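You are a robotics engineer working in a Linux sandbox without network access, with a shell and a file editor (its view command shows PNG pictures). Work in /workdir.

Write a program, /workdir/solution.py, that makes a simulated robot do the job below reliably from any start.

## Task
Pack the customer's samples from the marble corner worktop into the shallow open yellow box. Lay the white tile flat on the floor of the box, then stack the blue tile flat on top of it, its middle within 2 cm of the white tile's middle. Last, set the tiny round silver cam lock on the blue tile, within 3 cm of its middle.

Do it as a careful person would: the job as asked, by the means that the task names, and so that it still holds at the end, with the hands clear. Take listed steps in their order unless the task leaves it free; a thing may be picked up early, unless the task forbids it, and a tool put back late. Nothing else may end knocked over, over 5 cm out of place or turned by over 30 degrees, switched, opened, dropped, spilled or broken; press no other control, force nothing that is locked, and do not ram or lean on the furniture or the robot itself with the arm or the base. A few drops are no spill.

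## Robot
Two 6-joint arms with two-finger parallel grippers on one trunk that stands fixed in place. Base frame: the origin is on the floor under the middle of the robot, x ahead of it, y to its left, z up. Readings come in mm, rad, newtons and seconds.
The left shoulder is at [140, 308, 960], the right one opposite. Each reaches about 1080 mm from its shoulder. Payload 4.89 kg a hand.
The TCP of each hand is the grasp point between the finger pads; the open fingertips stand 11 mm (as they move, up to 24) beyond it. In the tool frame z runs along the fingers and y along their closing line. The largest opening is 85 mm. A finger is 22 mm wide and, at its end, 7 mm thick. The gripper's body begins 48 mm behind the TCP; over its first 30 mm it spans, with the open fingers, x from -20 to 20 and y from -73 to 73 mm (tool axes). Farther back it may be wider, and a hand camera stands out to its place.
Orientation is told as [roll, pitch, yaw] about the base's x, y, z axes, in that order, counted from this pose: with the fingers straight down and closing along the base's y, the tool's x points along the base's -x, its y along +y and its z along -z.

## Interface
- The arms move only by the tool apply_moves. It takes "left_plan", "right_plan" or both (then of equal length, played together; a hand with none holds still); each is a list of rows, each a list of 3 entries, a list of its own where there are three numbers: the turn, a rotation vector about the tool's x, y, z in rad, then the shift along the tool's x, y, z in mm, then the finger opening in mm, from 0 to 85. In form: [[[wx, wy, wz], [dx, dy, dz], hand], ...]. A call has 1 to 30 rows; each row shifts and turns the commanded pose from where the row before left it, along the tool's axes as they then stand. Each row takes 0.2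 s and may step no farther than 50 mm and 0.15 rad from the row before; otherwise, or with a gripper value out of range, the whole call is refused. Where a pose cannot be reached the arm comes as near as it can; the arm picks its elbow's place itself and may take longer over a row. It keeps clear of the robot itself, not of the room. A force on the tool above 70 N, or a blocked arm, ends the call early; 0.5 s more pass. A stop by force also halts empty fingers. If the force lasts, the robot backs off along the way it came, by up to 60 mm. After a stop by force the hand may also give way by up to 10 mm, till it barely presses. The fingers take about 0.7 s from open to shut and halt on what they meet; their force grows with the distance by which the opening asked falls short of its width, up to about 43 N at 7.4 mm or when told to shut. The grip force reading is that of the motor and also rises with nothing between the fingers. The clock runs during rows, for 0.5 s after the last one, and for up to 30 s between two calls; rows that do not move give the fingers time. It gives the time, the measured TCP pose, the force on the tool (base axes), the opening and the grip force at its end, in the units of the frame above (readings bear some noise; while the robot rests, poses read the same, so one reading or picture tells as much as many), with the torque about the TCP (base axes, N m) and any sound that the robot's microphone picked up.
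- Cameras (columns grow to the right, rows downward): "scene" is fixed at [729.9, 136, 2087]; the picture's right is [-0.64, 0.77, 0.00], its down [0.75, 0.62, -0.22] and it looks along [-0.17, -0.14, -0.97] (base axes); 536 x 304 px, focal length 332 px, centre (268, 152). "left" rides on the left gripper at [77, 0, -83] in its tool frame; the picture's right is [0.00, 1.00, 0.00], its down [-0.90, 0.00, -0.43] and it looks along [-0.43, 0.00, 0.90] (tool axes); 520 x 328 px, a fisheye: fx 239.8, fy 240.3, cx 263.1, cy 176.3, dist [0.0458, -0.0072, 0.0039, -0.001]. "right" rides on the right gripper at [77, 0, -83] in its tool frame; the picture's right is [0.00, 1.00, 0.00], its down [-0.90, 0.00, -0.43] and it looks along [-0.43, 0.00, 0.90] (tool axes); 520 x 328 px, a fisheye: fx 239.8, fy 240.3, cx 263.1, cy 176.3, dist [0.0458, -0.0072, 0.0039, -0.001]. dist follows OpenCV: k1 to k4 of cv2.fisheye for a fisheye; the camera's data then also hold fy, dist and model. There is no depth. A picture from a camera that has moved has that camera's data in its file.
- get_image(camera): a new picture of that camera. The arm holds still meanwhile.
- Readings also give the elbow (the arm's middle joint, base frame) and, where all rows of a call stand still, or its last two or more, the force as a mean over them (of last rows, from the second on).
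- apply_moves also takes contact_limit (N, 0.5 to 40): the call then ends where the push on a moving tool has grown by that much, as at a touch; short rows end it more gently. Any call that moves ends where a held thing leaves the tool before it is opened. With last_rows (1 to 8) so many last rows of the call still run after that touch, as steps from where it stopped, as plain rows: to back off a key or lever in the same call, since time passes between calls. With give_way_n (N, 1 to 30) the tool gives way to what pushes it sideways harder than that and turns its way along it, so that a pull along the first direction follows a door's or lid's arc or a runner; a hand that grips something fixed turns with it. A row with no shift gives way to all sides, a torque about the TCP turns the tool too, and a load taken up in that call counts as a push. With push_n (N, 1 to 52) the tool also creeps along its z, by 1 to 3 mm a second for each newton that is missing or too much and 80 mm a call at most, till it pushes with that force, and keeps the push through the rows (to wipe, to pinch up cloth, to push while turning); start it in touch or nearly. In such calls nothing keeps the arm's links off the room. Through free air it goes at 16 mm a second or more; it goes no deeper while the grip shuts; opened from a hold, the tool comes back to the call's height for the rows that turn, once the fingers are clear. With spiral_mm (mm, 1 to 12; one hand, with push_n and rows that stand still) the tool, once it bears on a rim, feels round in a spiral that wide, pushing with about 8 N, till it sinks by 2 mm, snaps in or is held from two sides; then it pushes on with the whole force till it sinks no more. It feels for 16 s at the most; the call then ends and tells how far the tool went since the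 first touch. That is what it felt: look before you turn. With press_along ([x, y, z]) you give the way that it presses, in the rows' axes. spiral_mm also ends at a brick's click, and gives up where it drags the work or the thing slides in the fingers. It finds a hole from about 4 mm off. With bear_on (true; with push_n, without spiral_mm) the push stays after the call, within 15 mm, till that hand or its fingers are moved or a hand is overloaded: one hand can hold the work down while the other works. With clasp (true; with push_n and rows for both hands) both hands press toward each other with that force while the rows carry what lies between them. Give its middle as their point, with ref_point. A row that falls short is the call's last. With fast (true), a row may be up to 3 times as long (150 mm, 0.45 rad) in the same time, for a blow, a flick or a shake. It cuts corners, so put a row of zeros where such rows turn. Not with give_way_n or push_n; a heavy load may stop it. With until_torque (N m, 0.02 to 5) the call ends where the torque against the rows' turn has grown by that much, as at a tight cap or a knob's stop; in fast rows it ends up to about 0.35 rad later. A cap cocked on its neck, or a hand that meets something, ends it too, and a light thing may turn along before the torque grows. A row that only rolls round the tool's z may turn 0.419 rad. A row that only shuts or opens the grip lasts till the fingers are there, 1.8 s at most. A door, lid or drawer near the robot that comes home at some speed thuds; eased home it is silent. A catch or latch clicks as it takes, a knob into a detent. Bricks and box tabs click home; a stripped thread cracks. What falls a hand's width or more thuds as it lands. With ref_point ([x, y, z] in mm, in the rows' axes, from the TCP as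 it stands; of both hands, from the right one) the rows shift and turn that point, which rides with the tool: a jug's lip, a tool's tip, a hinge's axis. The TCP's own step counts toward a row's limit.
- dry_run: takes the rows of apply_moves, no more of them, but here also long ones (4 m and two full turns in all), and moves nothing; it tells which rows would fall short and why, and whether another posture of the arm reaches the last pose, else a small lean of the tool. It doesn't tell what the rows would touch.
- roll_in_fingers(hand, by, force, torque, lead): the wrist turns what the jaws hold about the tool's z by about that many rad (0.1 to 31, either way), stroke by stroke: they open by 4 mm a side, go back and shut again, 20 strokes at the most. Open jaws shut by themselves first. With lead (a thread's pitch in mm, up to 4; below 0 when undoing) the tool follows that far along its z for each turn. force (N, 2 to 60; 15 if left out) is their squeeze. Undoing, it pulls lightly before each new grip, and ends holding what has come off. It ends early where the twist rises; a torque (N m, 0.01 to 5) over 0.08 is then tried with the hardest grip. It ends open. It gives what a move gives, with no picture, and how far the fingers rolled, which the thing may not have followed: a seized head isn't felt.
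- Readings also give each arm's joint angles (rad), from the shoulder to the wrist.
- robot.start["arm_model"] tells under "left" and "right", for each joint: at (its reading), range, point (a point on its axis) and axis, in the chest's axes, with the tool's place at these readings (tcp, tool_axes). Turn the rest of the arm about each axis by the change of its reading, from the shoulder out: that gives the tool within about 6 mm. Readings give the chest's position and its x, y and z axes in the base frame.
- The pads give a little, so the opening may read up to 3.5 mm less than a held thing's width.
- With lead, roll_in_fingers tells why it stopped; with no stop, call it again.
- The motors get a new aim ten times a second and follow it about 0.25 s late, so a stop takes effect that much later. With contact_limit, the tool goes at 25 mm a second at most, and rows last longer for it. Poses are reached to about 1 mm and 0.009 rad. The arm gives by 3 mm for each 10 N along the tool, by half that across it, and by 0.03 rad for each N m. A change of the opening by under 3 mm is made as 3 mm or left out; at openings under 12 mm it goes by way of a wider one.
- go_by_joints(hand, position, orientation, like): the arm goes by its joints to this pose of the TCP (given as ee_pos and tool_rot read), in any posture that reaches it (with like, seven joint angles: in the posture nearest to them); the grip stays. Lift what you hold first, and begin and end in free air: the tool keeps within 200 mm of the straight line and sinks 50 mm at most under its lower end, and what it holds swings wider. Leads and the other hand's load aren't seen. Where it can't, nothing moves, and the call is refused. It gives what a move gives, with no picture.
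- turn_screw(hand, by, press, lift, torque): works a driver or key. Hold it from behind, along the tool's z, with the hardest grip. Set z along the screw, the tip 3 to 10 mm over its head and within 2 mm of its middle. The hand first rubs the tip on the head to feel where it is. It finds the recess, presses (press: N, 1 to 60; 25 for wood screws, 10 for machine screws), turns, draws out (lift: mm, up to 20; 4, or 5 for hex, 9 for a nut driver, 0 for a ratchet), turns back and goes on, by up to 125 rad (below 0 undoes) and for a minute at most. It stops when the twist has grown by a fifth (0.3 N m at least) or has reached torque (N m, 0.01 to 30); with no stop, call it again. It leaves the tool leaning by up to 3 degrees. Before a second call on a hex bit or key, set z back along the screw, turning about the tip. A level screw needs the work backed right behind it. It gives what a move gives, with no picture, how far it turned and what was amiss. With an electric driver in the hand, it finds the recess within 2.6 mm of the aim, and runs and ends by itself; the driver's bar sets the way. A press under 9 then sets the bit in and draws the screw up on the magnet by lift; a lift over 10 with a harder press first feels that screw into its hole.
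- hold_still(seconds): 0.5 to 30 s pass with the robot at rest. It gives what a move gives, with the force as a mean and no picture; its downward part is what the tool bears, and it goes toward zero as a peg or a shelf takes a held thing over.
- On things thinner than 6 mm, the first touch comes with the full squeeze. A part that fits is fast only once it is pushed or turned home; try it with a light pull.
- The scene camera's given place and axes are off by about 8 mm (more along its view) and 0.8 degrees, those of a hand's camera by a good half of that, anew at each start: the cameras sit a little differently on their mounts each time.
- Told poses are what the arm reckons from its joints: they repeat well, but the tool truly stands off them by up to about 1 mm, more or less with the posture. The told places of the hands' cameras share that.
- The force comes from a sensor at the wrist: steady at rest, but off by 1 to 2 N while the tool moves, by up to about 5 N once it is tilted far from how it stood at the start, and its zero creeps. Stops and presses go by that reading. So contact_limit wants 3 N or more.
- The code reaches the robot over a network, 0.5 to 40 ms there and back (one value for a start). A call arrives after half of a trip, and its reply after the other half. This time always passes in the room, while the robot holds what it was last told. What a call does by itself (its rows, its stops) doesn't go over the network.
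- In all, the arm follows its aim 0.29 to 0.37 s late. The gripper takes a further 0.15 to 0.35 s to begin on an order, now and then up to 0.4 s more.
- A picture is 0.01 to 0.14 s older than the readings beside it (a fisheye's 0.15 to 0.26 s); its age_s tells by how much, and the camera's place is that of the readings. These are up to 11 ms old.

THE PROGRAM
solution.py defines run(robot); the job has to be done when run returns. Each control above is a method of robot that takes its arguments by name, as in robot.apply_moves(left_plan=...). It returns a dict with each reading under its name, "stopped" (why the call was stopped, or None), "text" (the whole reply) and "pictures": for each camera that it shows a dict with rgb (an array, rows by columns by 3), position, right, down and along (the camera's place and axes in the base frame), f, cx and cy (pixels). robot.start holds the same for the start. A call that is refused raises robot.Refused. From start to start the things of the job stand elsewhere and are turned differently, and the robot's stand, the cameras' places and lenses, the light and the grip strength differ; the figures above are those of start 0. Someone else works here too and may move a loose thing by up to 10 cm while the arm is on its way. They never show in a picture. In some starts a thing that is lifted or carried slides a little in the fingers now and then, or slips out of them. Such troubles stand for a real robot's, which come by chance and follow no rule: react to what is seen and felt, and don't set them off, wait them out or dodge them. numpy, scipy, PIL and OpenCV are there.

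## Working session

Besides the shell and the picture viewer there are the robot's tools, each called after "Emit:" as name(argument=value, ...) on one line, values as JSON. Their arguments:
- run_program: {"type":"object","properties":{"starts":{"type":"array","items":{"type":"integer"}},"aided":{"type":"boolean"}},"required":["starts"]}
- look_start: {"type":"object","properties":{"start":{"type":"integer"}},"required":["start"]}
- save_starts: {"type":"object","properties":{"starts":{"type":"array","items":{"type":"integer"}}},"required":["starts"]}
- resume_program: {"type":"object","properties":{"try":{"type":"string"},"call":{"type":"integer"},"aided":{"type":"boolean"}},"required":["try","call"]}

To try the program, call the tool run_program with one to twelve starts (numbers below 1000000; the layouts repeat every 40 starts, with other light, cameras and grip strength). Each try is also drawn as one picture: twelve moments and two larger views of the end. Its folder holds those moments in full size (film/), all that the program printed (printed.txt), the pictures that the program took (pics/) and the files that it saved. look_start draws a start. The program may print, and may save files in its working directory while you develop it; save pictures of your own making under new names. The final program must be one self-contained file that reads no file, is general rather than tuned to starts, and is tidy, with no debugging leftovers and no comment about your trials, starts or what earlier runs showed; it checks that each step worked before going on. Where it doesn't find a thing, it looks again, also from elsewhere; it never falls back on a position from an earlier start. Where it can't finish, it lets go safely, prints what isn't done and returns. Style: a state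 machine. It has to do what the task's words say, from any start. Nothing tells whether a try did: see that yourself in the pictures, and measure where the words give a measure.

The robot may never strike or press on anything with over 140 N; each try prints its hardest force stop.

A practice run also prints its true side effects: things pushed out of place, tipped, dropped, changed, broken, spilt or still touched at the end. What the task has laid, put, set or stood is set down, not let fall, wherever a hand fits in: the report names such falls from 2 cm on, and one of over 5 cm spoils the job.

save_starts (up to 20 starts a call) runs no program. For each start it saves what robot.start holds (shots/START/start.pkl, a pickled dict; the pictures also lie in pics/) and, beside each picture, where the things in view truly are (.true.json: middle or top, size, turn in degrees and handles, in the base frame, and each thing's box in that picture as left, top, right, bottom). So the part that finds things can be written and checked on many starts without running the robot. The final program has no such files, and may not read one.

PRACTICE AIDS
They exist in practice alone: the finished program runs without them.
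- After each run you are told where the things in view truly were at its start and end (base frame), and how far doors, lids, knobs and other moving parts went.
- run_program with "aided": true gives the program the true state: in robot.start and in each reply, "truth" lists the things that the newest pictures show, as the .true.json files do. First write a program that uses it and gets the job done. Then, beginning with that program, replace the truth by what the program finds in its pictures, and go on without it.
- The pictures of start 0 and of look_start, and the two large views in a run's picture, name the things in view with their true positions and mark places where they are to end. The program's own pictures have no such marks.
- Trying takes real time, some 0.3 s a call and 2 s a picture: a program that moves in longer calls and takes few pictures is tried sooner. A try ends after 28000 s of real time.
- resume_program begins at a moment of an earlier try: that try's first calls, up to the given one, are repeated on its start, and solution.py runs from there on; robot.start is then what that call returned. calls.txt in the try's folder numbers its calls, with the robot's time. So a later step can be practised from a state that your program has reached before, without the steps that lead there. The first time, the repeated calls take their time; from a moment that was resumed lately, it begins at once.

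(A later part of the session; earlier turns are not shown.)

```bash
cd /workdir && cat src/1_head.py src/2_vision.py
```

```text
"""Packs the white tile, the blue tile and the cam lock into the yellow box.

The right hand's camera surveys the worktop, and the right hand does the carrying. Either hand may
push a tile to where it can be grasped. Lengths are in mm and angles in rad, in the base frame.

A tool pose is (x, y, z, yaw, tilt): the camera looks past the fingers along yaw, and a positive tilt
leans the wrist that way. A thing's pose is (x, y, z, yaw, pitch, roll) of the middle of its
underside, with its long side along yaw.
"""
import itertools
from collections import namedtuple
from enum import Enum, auto
from functools import cached_property

import cv2
import numpy as np
from scipy import ndimage
from scipy.optimize import least_squares
from scipy.spatial.transform import Rotation

rad = np.radians
UP = np.array([0.0, 0.0, 1.0, 0.0, 0.0])

# The kitchen. The worktop's height and near end are cautious first guesses, which the survey replaces.
WORKTOP_Z, WORKTOP_END_X = 930.0, 360.0
WALL_Y = -725.0
# The wall cabinets: their underside, and for the near row and the far one with its open door where they
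# begin (in x from the worktop's end) and how far they reach to the left.
CABINETS_Z = 1374.5
CABINET_ROWS = [(-16.5, -368.0), (330.0, np.inf)]
CLUTTER_HEIGHT = 170.0
BOX_FLOOR, BOX_WALL = 4.0, 5.0
# The most that a load is lifted above the worktop: enough to pass over the box's rim.
CARRY_HEIGHT = 48.5

# The hand: its largest opening, the camera's place in the tool frame, and the two tilts between
# which it turns a lock that has fallen over.
WIDE_OPEN = 85.0
CAMERA = np.array([77.0, 0.0, -83.0])
TURNING_TILTS = rad([-18, 50])


# ---------------------------------------------------------------- geometry

def wrap(angle, period=2 * np.pi):
    return (angle + period / 2) % period - period / 2


def heading(angle):
    return np.stack([np.cos(angle), np.sin(angle)], axis=-1)


def length(vectors):
    return np.linalg.norm(vectors, axis=-1)


def ramp(value, low, high):
    return np.clip((value - low) / (high - low), 0, 1)


def combinations(*choices):
    """Every way to take one of each kind of choice, as one array for each kind."""
    return np.array(list(itertools.product(*choices))).T


def blur(image, sigma):
    return cv2.GaussianBlur(image, (0, 0), sigma)


def disc(radius):
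    return cv2.getStructuringElement(cv2.MORPH_ELLIPSE, (2 * radius + 1, 2 * radius + 1))


def plane_grid(low, high, step, z):
    x, y = np.meshgrid(np.arange(low[0], high[0], step), np.arange(low[1], high[1], step), indexing="ij")
    return np.stack([x, y, np.full(x.shape, z)], axis=-1).astype(np.float32)


def tool_axes(poses):
    """The tool's x, y and z axes, as the columns of a matrix for each tool pose."""
    cy, sy, ct, st = np.cos(poses[..., 3]), np.sin(poses[..., 3]), np.cos(poses[..., 4]), np.sin(poses[..., 4])
    entries = [-cy * ct, -sy, -cy * st, -sy * ct, cy, -sy * st, st, 0 * st, -ct]
    return np.stack(entries, axis=-1).reshape(poses.shape[:-1] + (3, 3))


def thing_axes(poses):
    return Rotation.from_euler("ZYX", poses[..., 3:6].reshape(-1, 3)).as_matrix().reshape(poses.shape[:-1] + (3, 3))


def tool_points(poses, points):
    return poses[..., None, :3] + points @ np.swapaxes(tool_axes(poses), -1, -2)


def thing_points(poses, points):
    return poses[..., None, :3] + points @ np.swapaxes(thing_axes(poses), -1, -2)


def seen_from(pose, xy):
    """Places on the worktop, measured along and across a thing from its middle."""
    shift = xy - pose[:2]
    return np.stack([shift @ heading(pose[3]), shift @ heading(pose[3] + np.pi / 2)], axis=-1)


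def finger_tip(opening):
    """How far the fingertips stand beyond the TCP."""
    return np.interp(opening, [14, 30, 50, 75, 85], [23.7, 23.1, 20.5, 14.0, 10.4])


def tip_depth(opening, tilt):
    """How far the lowest corner of the fingertips lies below the TCP."""
    return finger_tip(opening) * np.cos(tilt) + 11 * np.abs(np.sin(tilt))


def hand_parts(opening):
    """Convex lumps that together enclose pads, knuckles, links and palm, in the tool frame."""
    gap, tip = opening / 2, finger_tip(opening)
    link = max(gap + 30, 50)
    prisms = [(11, [(gap, tip), (gap + 7, tip), (gap + 12, tip - 14), (gap + 13, tip - 38), (gap, tip - 38)]),
              (15, [(gap, tip - 38), (gap + 17, tip - 37), (gap + 26, tip - 44), (gap + 26, -50), (gap - 6, -50)]),
              (20, [(gap + 10, tip - 46), (link, -48), (link - 5, -65), (gap - 6, -65)]),
              (38, [(0, -66), (42, -66), (42, -85), (0, -85)])]
    return [np.array([(x, side * y, z) for x in (-half, 0, half) for y, z in profile])
            for half, profile in prisms for side in (-1, 1)]


def hand_points(opening):
    camera = [(x, y, -68) for x in (60, 100) for y in (-24, 0, 24)]
    wrist = [(50 * np.cos(a), 50 * np.sin(a), z) for a in np.arange(4) * np.pi / 2 for z in (-120, -180)]
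    return np.vstack(hand_parts(opening) + [camera, wrist])


def anneal(cost, seed, spread, rounds=8, size=150):
    """Minimises cost(candidates, progress) by sampling ever closer around the best so far."""
    random = np.random.default_rng(0)
    best = seed[None]
    for step in range(rounds):
        noise = random.normal(size=(size,) + seed.shape) * np.asarray(spread) * 0.68 ** step
        pool = np.concatenate([best, best[random.integers(len(best), size=size)] + noise])
        best = pool[np.argsort(cost(pool, step / (rounds - 1)))[:10]]
    return best


# ---------------------------------------------------------------- pictures

Shot = namedtuple("Shot", "picture tcp axes opening")


def camera_frame(picture, mount):
    """The camera's place and axes, corrected for how it sits on its mount."""
    told = np.array([picture["right"], picture["down"], picture["along"]]).T
    return picture["position"] + told @ mount[:3], told @ Rotation.from_rotvec(mount[3:6]).as_matrix()


class View:
    """A picture of the hand's fisheye camera, in which points of the room can be looked up."""

    def __init__(self, shot, mount, hidden=()):
        self.shot = shot
        self.hidden = hand_parts(shot.opening) + list(hidden)
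        self.eye, self.frame = (part.astype(np.float32) for part in camera_frame(shot.picture, mount))
        self.focal = np.float32([shot.picture["f"], shot.picture["fy"]])
        self.centre = np.float32([shot.picture["cx"], shot.picture["cy"]])
        self.dist = np.float32([*shot.picture["dist"][::-1], 1])

    def project(self, points):
        ray = (points.astype(np.float32) - self.eye) @ self.frame
        aside = np.hypot(ray[..., 0], ray[..., 1]) + 1e-6
        angle = np.arctan2(aside, ray[..., 2])
        return self.centre + self.focal * ray[..., :2] * (angle * np.polyval(self.dist, angle ** 2) / aside)[..., None]

    def sample(self, image, points):
        return cv2.remap(image, self.project(points), None, cv2.INTER_LINEAR)

    def trust(self, points):
        """Near points that are seen from above count the most."""
        ray = self.eye - points
        distance = length(ray)
        return np.minimum((220 / distance) ** 2, 1.5) * ramp(ray[..., 2] / distance, 0.35, 0.6)

    @cached_property
    def clear(self):
        """1 where the picture shows the room, 0 on the hand, on its load and at the lens's rim."""
        row, column = np.indices(self.shot.picture["rgb"].shape[:2])
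        hand = np.zeros(row.shape, np.uint8)
        for part in self.hidden:
            points = (part[:, None] + part[None]).reshape(-1, 3) / 2
            pixels = self.project(self.shot.tcp + points @ self.shot.axes.T).round().astype(np.int32)
            cv2.fillConvexPoly(hand, cv2.convexHull(pixels), 1)
        in_lens = length((np.dstack([column, row]) - self.centre) / self.focal) < 1.1
        return (in_lens & (cv2.dilate(hand, disc(3)) == 0)).astype(np.float32)

    @cached_property
    def tones(self):
        """Log red, green and blue, counted from the colour of the marble."""
        tones = np.log(blur(self.shot.picture["rgb"].astype(np.float32), 0.7) + 8)
        pale = (np.ptp(tones, axis=2) < 0.38) & (tones[..., 1] > np.log(80)) & (self.clear > 0)
        return tones - np.median(tones[pale] if pale.any() else tones[self.clear > 0], axis=0)

    @cached_property
    def classes(self):
        red, green, blue = cv2.split(self.tones)
        warm, hue = ramp(red - blue, 0.18, 0.36), ramp((green - blue) / np.maximum(red - blue, 0.1), 0.53, 0.61)
        found = {"blue": ramp(blue - red, 0.12, 0.34), "yellow": warm * hue, "brown": warm * (1 - hue),
                 "dark": ramp(-green, 0.6, 0.9) * (1 - warm * hue)}
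        return {**found, "pale": 1 - np.max(list(found.values()), axis=0)}

    @cached_property
    def evidence(self):
        """For each thing three layers: one that is higher on it than around it, one that marks what
        can't be part of it, and where the picture is clear."""
        red, green, blue = cv2.split(self.tones)
        classes = self.classes
        veins = ramp(np.abs(blur(green, 1.0) - blur(green, 2.5)), 0.002, 0.015)
        # The lock is a dark spot on the marble and a colourless one on the blue tile or in the box.
        colour = np.abs(red - blue)
        amid_colour = cv2.morphologyEx((colour > 0.25).astype(np.uint8), cv2.MORPH_CLOSE, disc(20))
        between = cv2.morphologyEx(amid_colour, cv2.MORPH_GRADIENT, disc(2))
        layers = {
            "white tile": (blue / 0.1, 2 * np.maximum(veins, 1 - classes["pale"]), self.clear),
            "blue tile": (1.3 * classes["blue"] - 0.7 * classes["yellow"], 0.5 * (1 - classes["blue"]), self.clear),
            "box": (1.5 * classes["yellow"], 0.5 * (1 - classes["yellow"]), self.clear),
            "cam lock": (np.where(amid_colour, -colour / 0.25, -green / 0.35), ramp(colour, 0.3, 0.5),
                         self.clear * (1 - between)),
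        }
        return {name: cv2.merge(three) for name, three in layers.items()}


def match_veins(views, top, reach):
    """Spots of the marble that two views share, as (first view, second view, ray in each)."""
    step, half = 1.5, 14
    grid = plane_grid((350, -680), (1150, 250), step, top)
    plans = []
    for view in views:
        green = view.sample(cv2.split(view.tones)[1], grid)
        usable = view.sample(view.classes["pale"] * view.clear, grid) > 0.9
        usable &= length(grid[..., :2] - view.eye[:2]) < 1.25 * (view.eye[2] - top)
        usable = cv2.erode(usable.astype(np.uint8), np.ones((2 * half + 1,) * 2, np.uint8))
        plans.append((blur(green, 0.8) - blur(green, 4), usable))

    def window(image, row, column, size):
        return image[row - size:row + size + 1, column - size:column + size + 1]

    def summit(three):
        return 0.5 * (three[0] - three[2]) / (three[0] - 2 * three[1] + three[2] - 1e-9)

    border = half + reach
    for i, j in itertools.combinations(range(len(views)), 2):
        shared = np.pad((plans[i][1] & plans[j][1])[border:-border, border:-border], border)
        spots = cv2.goodFeaturesToTrack(plans[i][0], 50, 0.05, 12, mask=shared, blockSize=9)
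        for column, row in [] if spots is None else spots[:, 0].astype(int):
            likeness = cv2.matchTemplate(window(plans[j][0], row, column, border),
                                         window(plans[i][0], row, column, half), cv2.TM_CCOEFF_NORMED)
            r, c = np.unravel_index(likeness.argmax(), likeness.shape)
            if likeness[r, c] > 0.7 and 0 < min(r, c) and max(r, c) < 2 * reach:
                shift = [r + summit(likeness[r - 1:r + 2, c]) - reach, c + summit(likeness[r, c - 1:c + 2]) - reach, 0]
                spot = grid[row, column]
                yield (i, j, (spot - views[i].eye) @ views[i].frame,
                       (spot + step * np.array(shift) - views[j].eye) @ views[j].frame)


def calibrate(shots, mount, top):
    """The camera's mount and the worktop's height with which the marble lines up in all shots."""
    for reach in (14, 4):
        matches = list(match_veins([View(shot, mount) for shot in shots], top, reach))
        if len(matches) < 30:
            break
        first, second, first_rays, second_rays = map(np.array, zip(*matches))

        def misfit(guess):
            eyes, frames = map(np.array, zip(*[camera_frame(shot.picture, guess) for shot in shots]))

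            def landing(index, rays):
                rays = np.einsum("nij,nj->ni", frames[index], rays)
                return eyes[index, :2] + rays[:, :2] * ((guess[6] - eyes[index, 2]) / rays[:, 2])[:, None]

            apart = landing(first, first_rays) - landing(second, second_rays)
            return np.r_[apart.ravel(), guess[:3] / 5, guess[3:6] / 0.01]

        best = least_squares(misfit, np.r_[mount, top], loss="cauchy", x_scale=[1, 1, 1, 0.005, 0.005, 0.005, 1]).x
        mount, top = best[:6], best[6]
    return mount, top


# ---------------------------------------------------------------- things

Sighting = namedtuple("Sighting", "pose score")


class Thing:
    """A thing of known size that is found by laying its outline over the pictures."""

    def __init__(self, name, size, sure):
        self.name, self.size, self.sure = name, np.array(size, float), sure
        self.pose = None
        self.upright = True
        self.not_at = []
        self.small = size[0] < 30
        half = self.size[:2] / 2
        if self.small:
            normals = heading(np.arange(16) * np.pi / 8)
            outline, face = normals * half, normals[::4] * 2
        else:
            x, y = half
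            sides = [((t * (x - 4), side * y), (0, side)) for side in (-1, 1) for t in np.linspace(-1, 1, 14)]
            ends = [((end * x, t * (y - 4)), (end, 0)) for end in (-1, 1) for t in np.linspace(-1, 1, 7)]
            outline, normals = map(np.array, zip(*sides + ends))
            face = np.array(list(itertools.product(np.linspace(-1, 1, 9), np.linspace(-1, 1, 5)))) * (half - 7)
            if name == "box":
                face = (outline - 3 * normals)[::3]
        sole = np.array(list(itertools.product(np.linspace(-1, 1, 7), np.linspace(-1, 1, 4)))) * half
        self.outline, self.normals, self.face, self.sole = (np.pad(part, ((0, 0), (0, 1))).astype(np.float32)
                                                            for part in (outline, normals, face, sole))

    @property
    def flat(self):
        return length(self.pose[4:]) < rad(2.5)

    def score(self, poses, views, gap=2.0, unseen=0.0):
        """How well each pose agrees with the views: 1 for an outline that shows all round, 0 for none.
        A stretch of outline that is out of sight counts as unseen."""
        poses = poses.astype(np.float32)
        axes = np.swapaxes(thing_axes(poses), 1, 2).astype(np.float32)
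        foot, normals = poses[:, None, :3] + self.outline @ axes, self.normals @ axes
        height = axes[:, None, 2] * np.float32(self.size[2])
        face = poses[:, None, :3] + self.face @ axes + height
        edge = edge_weight = foreign = face_weight = 0
        for view in views:
            trust = view.trust(poses[:, None, :3])
            if not trust.any():
                continue
            layers = view.evidence[self.name]
            # A white tile's side lies in shade, so its edge shows at the top all round.
            at_top = (((view.eye - foot) * normals).sum(-1, keepdims=True) < 0) | (self.name == "white tile")
            rim = foot + height * at_top
            inner, outer, on_face = (view.sample(layers, p) for p in (rim - gap * normals, rim + gap * normals, face))
            weight = trust * inner[..., 2] * outer[..., 2]
            edge, edge_weight = edge + weight * np.clip(inner[..., 0] - outer[..., 0], -0.3, 1), edge_weight + weight
            weight = trust * on_face[..., 2]
            foreign, face_weight = foreign + weight * on_face[..., 1], face_weight + weight
        if np.isscalar(edge):
            return np.full(len(poses), -1.0)
        edge = (edge + 0.15 * unseen) / (edge_weight + 0.15)
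        if self.small:
            edge = np.hstack([edge, np.sort(edge, axis=1)[:, :5].repeat(2, axis=1)])
        return edge.mean(1) - ((foreign + 0.05 * (0.5 - unseen)) / (face_weight + 0.05)).mean(1)

    def refine(self, pose, views, spread, unseen=0.0, ground=None, **sampling):
        """The best sighting near this pose that doesn't sink into the ground."""
        def cost(poses, progress):
            gap = max(0.6 * spread[0], 2.0) ** (1 - progress) * 1.5 ** progress
            sunk = 0 if ground is None else np.maximum(-1.5 - ground.gap(thing_points(poses, self.sole)), 0)
            return 0.05 * sunk - self.score(poses, views, gap, unseen)

        pose = anneal(cost, pose, spread, **sampling).mean(0)
        return Sighting(pose, self.score(pose[None], views, unseen=unseen)[0])

    def seeds(self, views, grid, step):
        """The grid points that look the most like this thing's inside."""
        total = weight = 0
        for view in views:
            own, foreign, clear = cv2.split(view.sample(view.evidence[self.name], grid))
            if self.small:
                foreign = blur(own * clear, 4) / (blur(clear, 4) + 1e-3) - own
            trust = clear * view.trust(grid)
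            total, weight = total + trust * foreign, weight + trust
        if self.small:
            return grid[blur(total / (weight + 0.2), 1.2) < -0.08]
        total, weight = (ndimage.uniform_filter(part, int(0.7 * self.size[1] / step) | 1) for part in (total, weight))
        unlike = (total + 0.015) / (weight + 0.015)
        return grid[unlike < 0.55][np.argsort(unlike[unlike < 0.55])[:600]]

    def settle(self, pose, views, spread, unseen):
        """The best sighting near this pose or anywhere along it, since the long sides fit there all alike."""
        sighting = self.refine(pose, views, spread, unseen)
        shifts = np.linspace(-0.4, 0.4, 81)[:, None] * self.size[0]
        slid = sighting.pose + shifts * np.r_[heading(sighting.pose[3]), 0, 0, 0, 0]
        scores = self.score(slid, views, unseen=unseen)
        if scores.max() > sighting.score + 0.02:
            return self.refine(slid[scores.argmax()], views, spread, unseen)
        return sighting

    def search(self, views, centre, reach, level, unseen=0.0):
        """The best sightings of the thing lying flat at this level around the centre, best first."""
        step = 2.5 if self.small else 6 if self.size[2] < 20 else 10
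        grid = plane_grid(np.subtract(centre[:2], reach), np.add(centre[:2], reach), step, level + self.size[2] / 2)
        yaws = [0] if self.small else np.arange(0, np.pi, rad(6))
        poses = np.array([(x, y, level, yaw, 0, 0) for x, y, _ in self.seeds(views, grid, step) for yaw in yaws])
        if not len(poses):
            return []
        scores = np.concatenate([self.score(batch, views, max(0.7 * step, 2), unseen)
                                 for batch in np.array_split(poses, len(poses) // 4000 + 1)])
        guesses = []
        while len(guesses) < 4 and np.isfinite(scores.max()):
            guesses.append(poses[scores.argmax()])
            near = length(poses[:, :2] - guesses[-1][:2]) < (20 if self.small else 0.4 * self.size[1])
            scores[near & (np.abs(wrap(poses[:, 3] - guesses[-1][3], np.pi)) < 0.35)] = -np.inf
        if self.pose is not None and not self.small:
            guesses.append(np.r_[self.pose[:2], level, self.pose[3], 0, 0])
        spread = (0.6 * step, 0.6 * step, 0, 0 if self.small else 0.05, 0, 0)
        return sorted((self.settle(guess, views, spread, unseen) for guess in guesses), key=lambda found: -found.score)


class Lock(Thing):
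    """The cam lock: a metal stub with a dark cross in its head. If it isn't upright, its head is
    taken to point along its yaw."""

    # Spots at which a picture from above shows edges, as x + iy, and the direction across the edge at each.
    RIM = np.exp(1j * np.arange(24) * np.pi / 12)
    STANDING = [(6.8 * outward, outward) for outward in RIM]
    LYING = ([(x + 1j * y, 1j) for x in (-4, -1.5, 1.5, 4) for y in (-6.8, -5, -3, -1, 1, 3, 5, 6.8)]
             + [(x + 1j * y, 1) for x in (-5.8, 5.8) for y in (-5, -2.5, 0, 2.5, 5)])

    @property
    def middle(self):
        return self.pose[:3] + [0, 0, self.size[2] / 2]

    def trace(self, view, shape, yaws):
        """The best sighting of the shape near the lock's place, in a view from straight above."""
        step, reach = 0.4, 25
        grid = plane_grid(self.pose[:2] - 20, self.pose[:2] + 20, step, self.pose[2] + self.size[2])
        slope_x, slope_y = np.gradient(view.sample(cv2.split(view.tones)[1], grid), step)
        slope = slope_x + 1j * slope_y
        edges = slope ** 2 / (np.abs(slope) * np.maximum(np.abs(slope), 0.075) + 1e-9)
        spots, across = np.array(shape).T
        rows, columns = combinations(*[np.arange(-reach, reach + 1) + len(grid) // 2] * 2)
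        sightings = []
        for yaw in yaws:
            shifts = np.round(spots * np.exp(1j * yaw) / step)[:, None]
            found = edges[rows + shifts.real.astype(int), columns + shifts.imag.astype(int)]
            scores = ((across * np.exp(1j * yaw)) ** -2 @ found).real / len(shape)
            place = grid[rows[scores.argmax()], columns[scores.argmax()], :2]
            sightings.append(Sighting(np.r_[place, self.pose[2], yaw, 0, 0], scores.max()))
        return max(sightings, key=lambda sighting: sighting.score)

    def shows_cross(self, view, middle, along, across):
        """Whether a spot near the middle of an end face is darker than what lies round it."""
        shifts = np.dot([1, 1j], combinations(*[np.arange(-2.5, 2.6, 0.5)] * 2))
        spots = shifts[:, None] + np.r_[0, 3.3 * self.RIM]
        points = middle + spots.real[..., None] * along + spots.imag[..., None] * across
        green = view.sample(cv2.split(view.tones)[1], points)
        return (np.quantile(green[:, 1:], 0.2, axis=1) - green[:, 0]).max() > 0.1
```

```bash
cd /workdir && cat src/3_room.py
```

```text
# ---------------------------------------------------------------- the worktop

class Room:
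    """A chart of the worktop: how high it is, where it ends and what tall things stand on it."""

    LOW, HIGH, CELL = (200, -760), (1300, 400), 2.0

    def __init__(self, top):
        self.top, self.end_x = top, WORKTOP_END_X
        self.grid = plane_grid(self.LOW, self.HIGH, self.CELL, top)
        self.seen = np.zeros(self.grid.shape[:2] + (4,), bool)
        self.bare = np.zeros(self.grid.shape[:2], bool)
        # How far each place is from anything tall, and how far inside the free part of the worktop.
        self.leeway = np.full(self.grid.shape[:2], 1000, np.float32)
        self.inset = np.zeros(self.grid.shape[:2], np.float32)

    def chart(self, *views):
        """Takes in more views. What is brown or dark is floor if it lies before a broad stretch of
        marble; behind one, dark is the sink and brown is something tall."""
        def broad(mask, kernel):
            return cv2.morphologyEx(mask.astype(np.uint8), cv2.MORPH_OPEN, kernel) > 0

        def distance_to(mask):
            return self.CELL * np.minimum(cv2.distanceTransform((~mask).astype(np.uint8), cv2.DIST_L2, 5), 500)

        def hulls(mask):
            filled = np.zeros(mask.shape, np.uint8)
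            for contour in cv2.findContours(mask.astype(np.uint8), cv2.RETR_EXTERNAL, cv2.CHAIN_APPROX_SIMPLE)[0]:
                if cv2.contourArea(contour) * self.CELL ** 2 > 2500:
                    cv2.fillConvexPoly(filled, cv2.convexHull(contour), 1)
            return filled > 0

        sights = []
        for view in views:
            layers = cv2.merge([view.clear] + [view.classes[name] for name in ("pale", "brown", "dark")])
            found = view.sample(layers, self.grid) > 0.8
            sights.append(found & (found[..., 0] & (view.trust(self.grid) > 0.05))[..., None])
            self.seen |= sights[-1]
        seen, pale, brown, dark = np.moveaxis(self.seen, -1, 0)
        off = broad(brown | dark | ~seen, disc(6))
        stretches = ndimage.label(broad(~off, np.ones((60, 25), np.uint8)))[0]
        marble = stretches == 1 + np.bincount(stretches.ravel(), minlength=2)[1:].argmax()
        behind_edge = np.maximum.accumulate(marble, axis=0)
        for found in sights:
            # Pale patches that are narrow or framed in brown are labels, not marble.
            self.bare |= broad(found[..., 1] & ~hulls(found[..., 2] & behind_edge), disc(9))
        tall = hulls(broad(brown & ~self.bare & behind_edge, disc(3)))
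        self.leeway = distance_to(tall) - distance_to(~tall)
        self.inset = distance_to(~behind_edge | tall | broad(off & ~pale, disc(14)))

    def measure_end(self):
        """Finds where the worktop, and with it the row of wall cabinets, ends in front of the right arm."""
        edge = self.grid[(self.inset > 0).argmax(0), np.arange(self.grid.shape[1])]
        self.end_x = float(np.median(edge[np.abs(edge[:, 1] + 300) < 130, 0]))

    def cells(self, points):
        return tuple(np.clip(((points[..., axis] - self.LOW[axis]) / self.CELL + 0.5).astype(int), 0,
                             self.grid.shape[axis] - 1) for axis in (0, 1))

    def at(self, layer, points):
        return layer[self.cells(points)]

    def heights(self, things, margin, open_box=True, clutter=CLUTTER_HEIGHT):
        """The height of whatever is on top at each place, with the things grown by the margin."""
        ground = self.top + clutter * (1 - ramp(self.leeway, 10, 25))
        for thing in things:
            reach = thing.size[0] + 2 * abs(margin)
            low, high = (self.cells(thing.pose[:2] + side * reach) for side in (-1, 1))
            window = np.s_[low[0]:high[0] + 1, low[1]:high[1] + 1]
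            places = self.grid[window][..., :2]
            depth = (thing.size[:2] / 2 - np.abs(seen_from(thing.pose, places))).min(-1)
            normal = thing_axes(thing.pose)[:, 2]
            z = thing.pose[2] + thing.size[2] - (places - thing.pose[:2]) @ normal[:2] / normal[2]
            if thing.name == "box" and open_box:
                z = np.where(depth > BOX_WALL + margin, thing.pose[2] + BOX_FLOOR, z)
            ground[window] = np.where(depth > -margin, np.maximum(ground[window], z), ground[window])
        return Ground(self, ground)


class Ground(namedtuple("Ground", "room layer")):
    def under(self, points):
        return self.room.at(self.layer, points)

    def gap(self, points):
        """How far the nearest of each set of points stands above the ground."""
        return (points[..., 2] - self.under(points)).min(-1)


# ---------------------------------------------------------------- the arms

class Slipped(Exception):
    """The held thing has left the fingers."""


class Blocked(Exception):
    """A move met something that wasn't expected."""


class NoWay(Exception):
    """No clear way was found for a move."""


Links = namedtuple("Links", "spare_reach roll upper_arm_end elbow forearm_end housing wrist")


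def effort(steps):
    """A measure in mm for steps between tool poses."""
    return np.hypot(length(steps[..., :3]), 120 * length(steps[..., 3:]))


def resample(path, step, turn):
    """Poses along a path, evenly spaced and no farther apart than step and turn."""
    path = np.asarray(path)
    steps = np.diff(path, axis=0)
    marks = np.r_[0, np.cumsum(np.maximum(length(steps[:, :3]) / step, length(steps[:, 3:]) / turn) + 1e-9)]
    stops = np.linspace(0, marks[-1], int(np.ceil(marks[-1])) + 1)
    return np.stack([np.interp(stops, marks, part) for part in path.T], axis=-1)


class Arm:
    def __init__(self, robot, side):
        self.robot, self.side, self.reading = robot, side, robot.start
        self.opening = WIDE_OPEN
        self.load_width = None
        self.blocked_at = []
        model = robot.start["arm_model"][side]
        joints = np.array(model["point"]) + robot.start["chest position"]
        aside, wrist_axis = np.array(model["axis"][1]), np.array(model["axis"][5])
        self.base = joints[0]
        self.upper_arm, self.forearm = length(np.cross([joints[3] - joints[1], joints[4] - joints[3]], aside))
        self.offset = (joints[5] - joints[0]) @ aside
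        self.link = abs((joints[6] - joints[5]) @ wrist_axis)
        self.hand = np.subtract(model["tcp"], model["point"][5]) @ model["tool_axes"][2]

    def read(self, name):
        return np.array(self.reading[f"{self.side}_{name}"], float)

    @property
    def axes(self):
        return Rotation.from_euler("xyz", self.read("tool_rot")).as_matrix() @ np.diag([-1.0, 1.0, -1.0])

    @property
    def pose(self):
        _, tilt, yaw = self.read("tool_rot")
        return self.unwound(np.r_[self.read("ee_pos"), yaw, tilt])

    def links(self, poses):
        """Where the arm stands for these tool poses."""
        axes = tool_axes(poses)
        wrist = poses[..., :3] - self.hand * axes[..., 2]
        out = wrist - self.base
        azimuth = np.arctan2(out[..., 1], out[..., 0]) - np.arcsin(np.clip(self.offset / length(out[..., :2]), -1, 1))
        ahead = np.stack([np.cos(azimuth), np.sin(azimuth), 0 * azimuth], axis=-1)
        aside = np.cross(UP[:3], ahead)
        link = np.cross(axes[..., 2], aside)
        link /= length(link)[..., None]
        end = wrist - self.link * link - self.offset * aside
        span = length(end - self.base)
        bend = (self.upper_arm ** 2 + span ** 2 - self.forearm ** 2) / (2 * self.upper_arm * span)
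        slope = (np.arcsin((end[..., 2] - self.base[2]) / span) + np.arccos(np.clip(bend, -1, 1)))[..., None]
        elbow = self.base + self.upper_arm * (np.cos(slope) * ahead + np.sin(slope) * UP[:3])
        turned = poses[..., 3] - azimuth
        roll = turned + wrap(-np.arctan2((link * axes[..., 1]).sum(-1), -(link * axes[..., 0]).sum(-1)) - turned)
        housing = wrist - (self.link + 40) * link
        return Links(self.upper_arm + self.forearm - span, roll, elbow + 135 * aside, elbow, end, housing, wrist)

    def unwound(self, poses):
        """The same poses, with the yaw that the last joint can turn to."""
        poses = np.array(poses, float)
        roll = self.links(poses).roll
        poses[..., 3] += wrap(roll) - roll
        return poses

    def clearance(self, poses, ground):
        """How far the arm's links stay from the cabinets, the wall and the ground."""
        links = self.links(poses)
        shares = np.array([0, 0.14, 0.26, 0.42, 0.6, 0.8, 1, 1.06])[:, None]
        forearm = links.elbow[..., None, :] * (1 - shares) + links.forearm_end[..., None, :] * shares
        joints = np.stack([links.upper_arm_end, links.housing, links.wrist], axis=-2)
        balls = np.concatenate([forearm, joints], axis=-2)
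        radii = np.array([64, 66, 63, 42, 42, 45, 66, 66, 70, 58, 66])
        gaps = [length(np.maximum(([ground.room.end_x + x, y, CABINETS_Z] - balls) * [1, -1, 1], 0))
                for x, y in CABINET_ROWS]
        gaps += [balls[..., 1] - WALL_Y, balls[..., 2] - ground.under(balls)]
        return (np.min(gaps, axis=0) - radii).min(-1)

    def strain(self, poses, ground):
        """By how many mm the poses overstep the arm's reach or bring its links too near the room."""
        links = self.links(poses)
        overstep = [2 - links.spare_reach, 200 * (np.abs(links.roll) - 2.98), -self.clearance(poses, ground),
                    200 * (poses[..., 4] - rad(62)), 200 * (rad(-30) - poses[..., 4])]
        overstep += [25 - effort(poses - pose) for pose in self.blocked_at]
        return np.maximum(overstep, 0).sum(0)

    def strain_over(self, poses, ground, lift):
        """The worst strain between standing at the poses and standing this far above them."""
        return np.maximum(self.strain(poses, ground), self.strain(poses + lift * UP, ground))

    def trouble(self, poses, ground, opening, room=0.0):
        """The strain, plus the mm that the hand lacks to stand this far clear of the ground."""
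        gap = ground.gap(tool_points(poses, hand_points(opening)))
        return self.strain(poses, ground) + np.maximum(room - gap, 0)

    def send(self, rows, **guard):
        """Plays the rows; tells whether they ended at a touch that was asked for."""
        self.reading = self.robot.apply_moves(**{f"{self.side}_plan": rows}, **guard)
        stopped = self.reading["stopped"] or ""
        self.check_load("left the tool" in stopped)
        if stopped and "as was asked" not in stopped:
            raise Blocked(stopped)
        return bool(stopped)

    def check_load(self, reported=False):
        if reported or self.load_width and self.read("width") < self.load_width - 5:
            self.load_width = None
            raise Slipped

    def play(self, poses, **guard):
        position, axes, rows = self.read("ee_pos"), self.axes, []
        for pose in poses:
            share = 0
            while share < 1:
                spin = Rotation.from_matrix(axes.T @ tool_axes(pose)).as_rotvec()
                shift = axes.T @ (pose[:3] - position)
                share = min(1, 0.145 / (length(spin) + 1e-9), 48 / (length(shift) + 1e-9))
                rows.append([(share * spin).tolist(), (share * shift).tolist(), self.opening])
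                position, axes = position + share * axes @ shift, axes @ Rotation.from_rotvec(share * spin).as_matrix()
        return any(self.send(rows[first:first + 30], **guard) for first in range(0, len(rows), 30))

    def follow(self, path, step=40.0, turn=0.12, **guard):
        """Goes through these poses from where the tool stands; tells whether it stopped at a touch.
        Where it is blocked, it backs off the way it came and keeps away from there afterwards."""
        poses = resample([self.pose, *path], step, turn)
        try:
            return self.play(poses[1:], **guard)
        except Blocked:
            self.blocked_at.append(self.pose)
            came_by = resample(poses, 8, 0.04)
            self.play([came_by[max(effort(came_by - self.pose).argmin() - 5, 0)]])
            raise

    def feel_down(self, pose):
        return self.follow([pose], step=4, contact_limit=4)

    def grip(self, opening):
        self.opening = float(opening)
        self.send([[[0, 0, 0], [0, 0, 0], self.opening]])
        return float(self.read("width"))

    def shoot(self):
        self.reading = self.robot.hold_still(seconds=0.5)
        self.check_load()
        picture = self.robot.get_image(camera=self.side)["pictures"][self.side]
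        return Shot(picture, self.read("ee_pos"), self.axes, float(self.read("width")))


def way_cost(paths, price):
    """price(paths) gives what each pose costs beside the way itself: (what must not be, what had better not be)."""
    faults, risks = price(paths)
    return (effort(np.diff(paths, axis=-2)) * (1 + risks + faults)[..., 1:]).sum(-1) + 60 * faults.max(-1)


def find_way(start, goal, price, spread):
    """The cheapest path from start to goal over three free corners. It searches harder while faults remain."""
    shares = np.linspace(0, 1, 12, endpoint=False)[:, None]

    def paths(corners):
        ends = np.ones((len(corners), 1, 1))
        knots = np.concatenate([ends * start, corners, ends * goal], axis=1)
        legs = knots[:, :-1, None] * (1 - shares) + knots[:, 1:, None] * shares
        return np.concatenate([legs.reshape(len(corners), -1, 5), knots[:, -1:]], axis=1)

    def cost(corners, _=None):
        return way_cost(paths(corners), price)

    corners = np.linspace(start, goal, 5)[None, 1:-1]
    if cost(corners)[0] > effort(goal - start) + 10:
        for size, width in ((100, 1), (200, 1.6), (300, 1)):
            corners = anneal(cost, corners[0], width * np.array(spread), rounds=9, size=size)[:1]
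            faults = price(paths(corners))[0][0]
            if faults.max() < max(faults[0], faults[-1]) + 1:
                break
    return paths(corners)[0]
```

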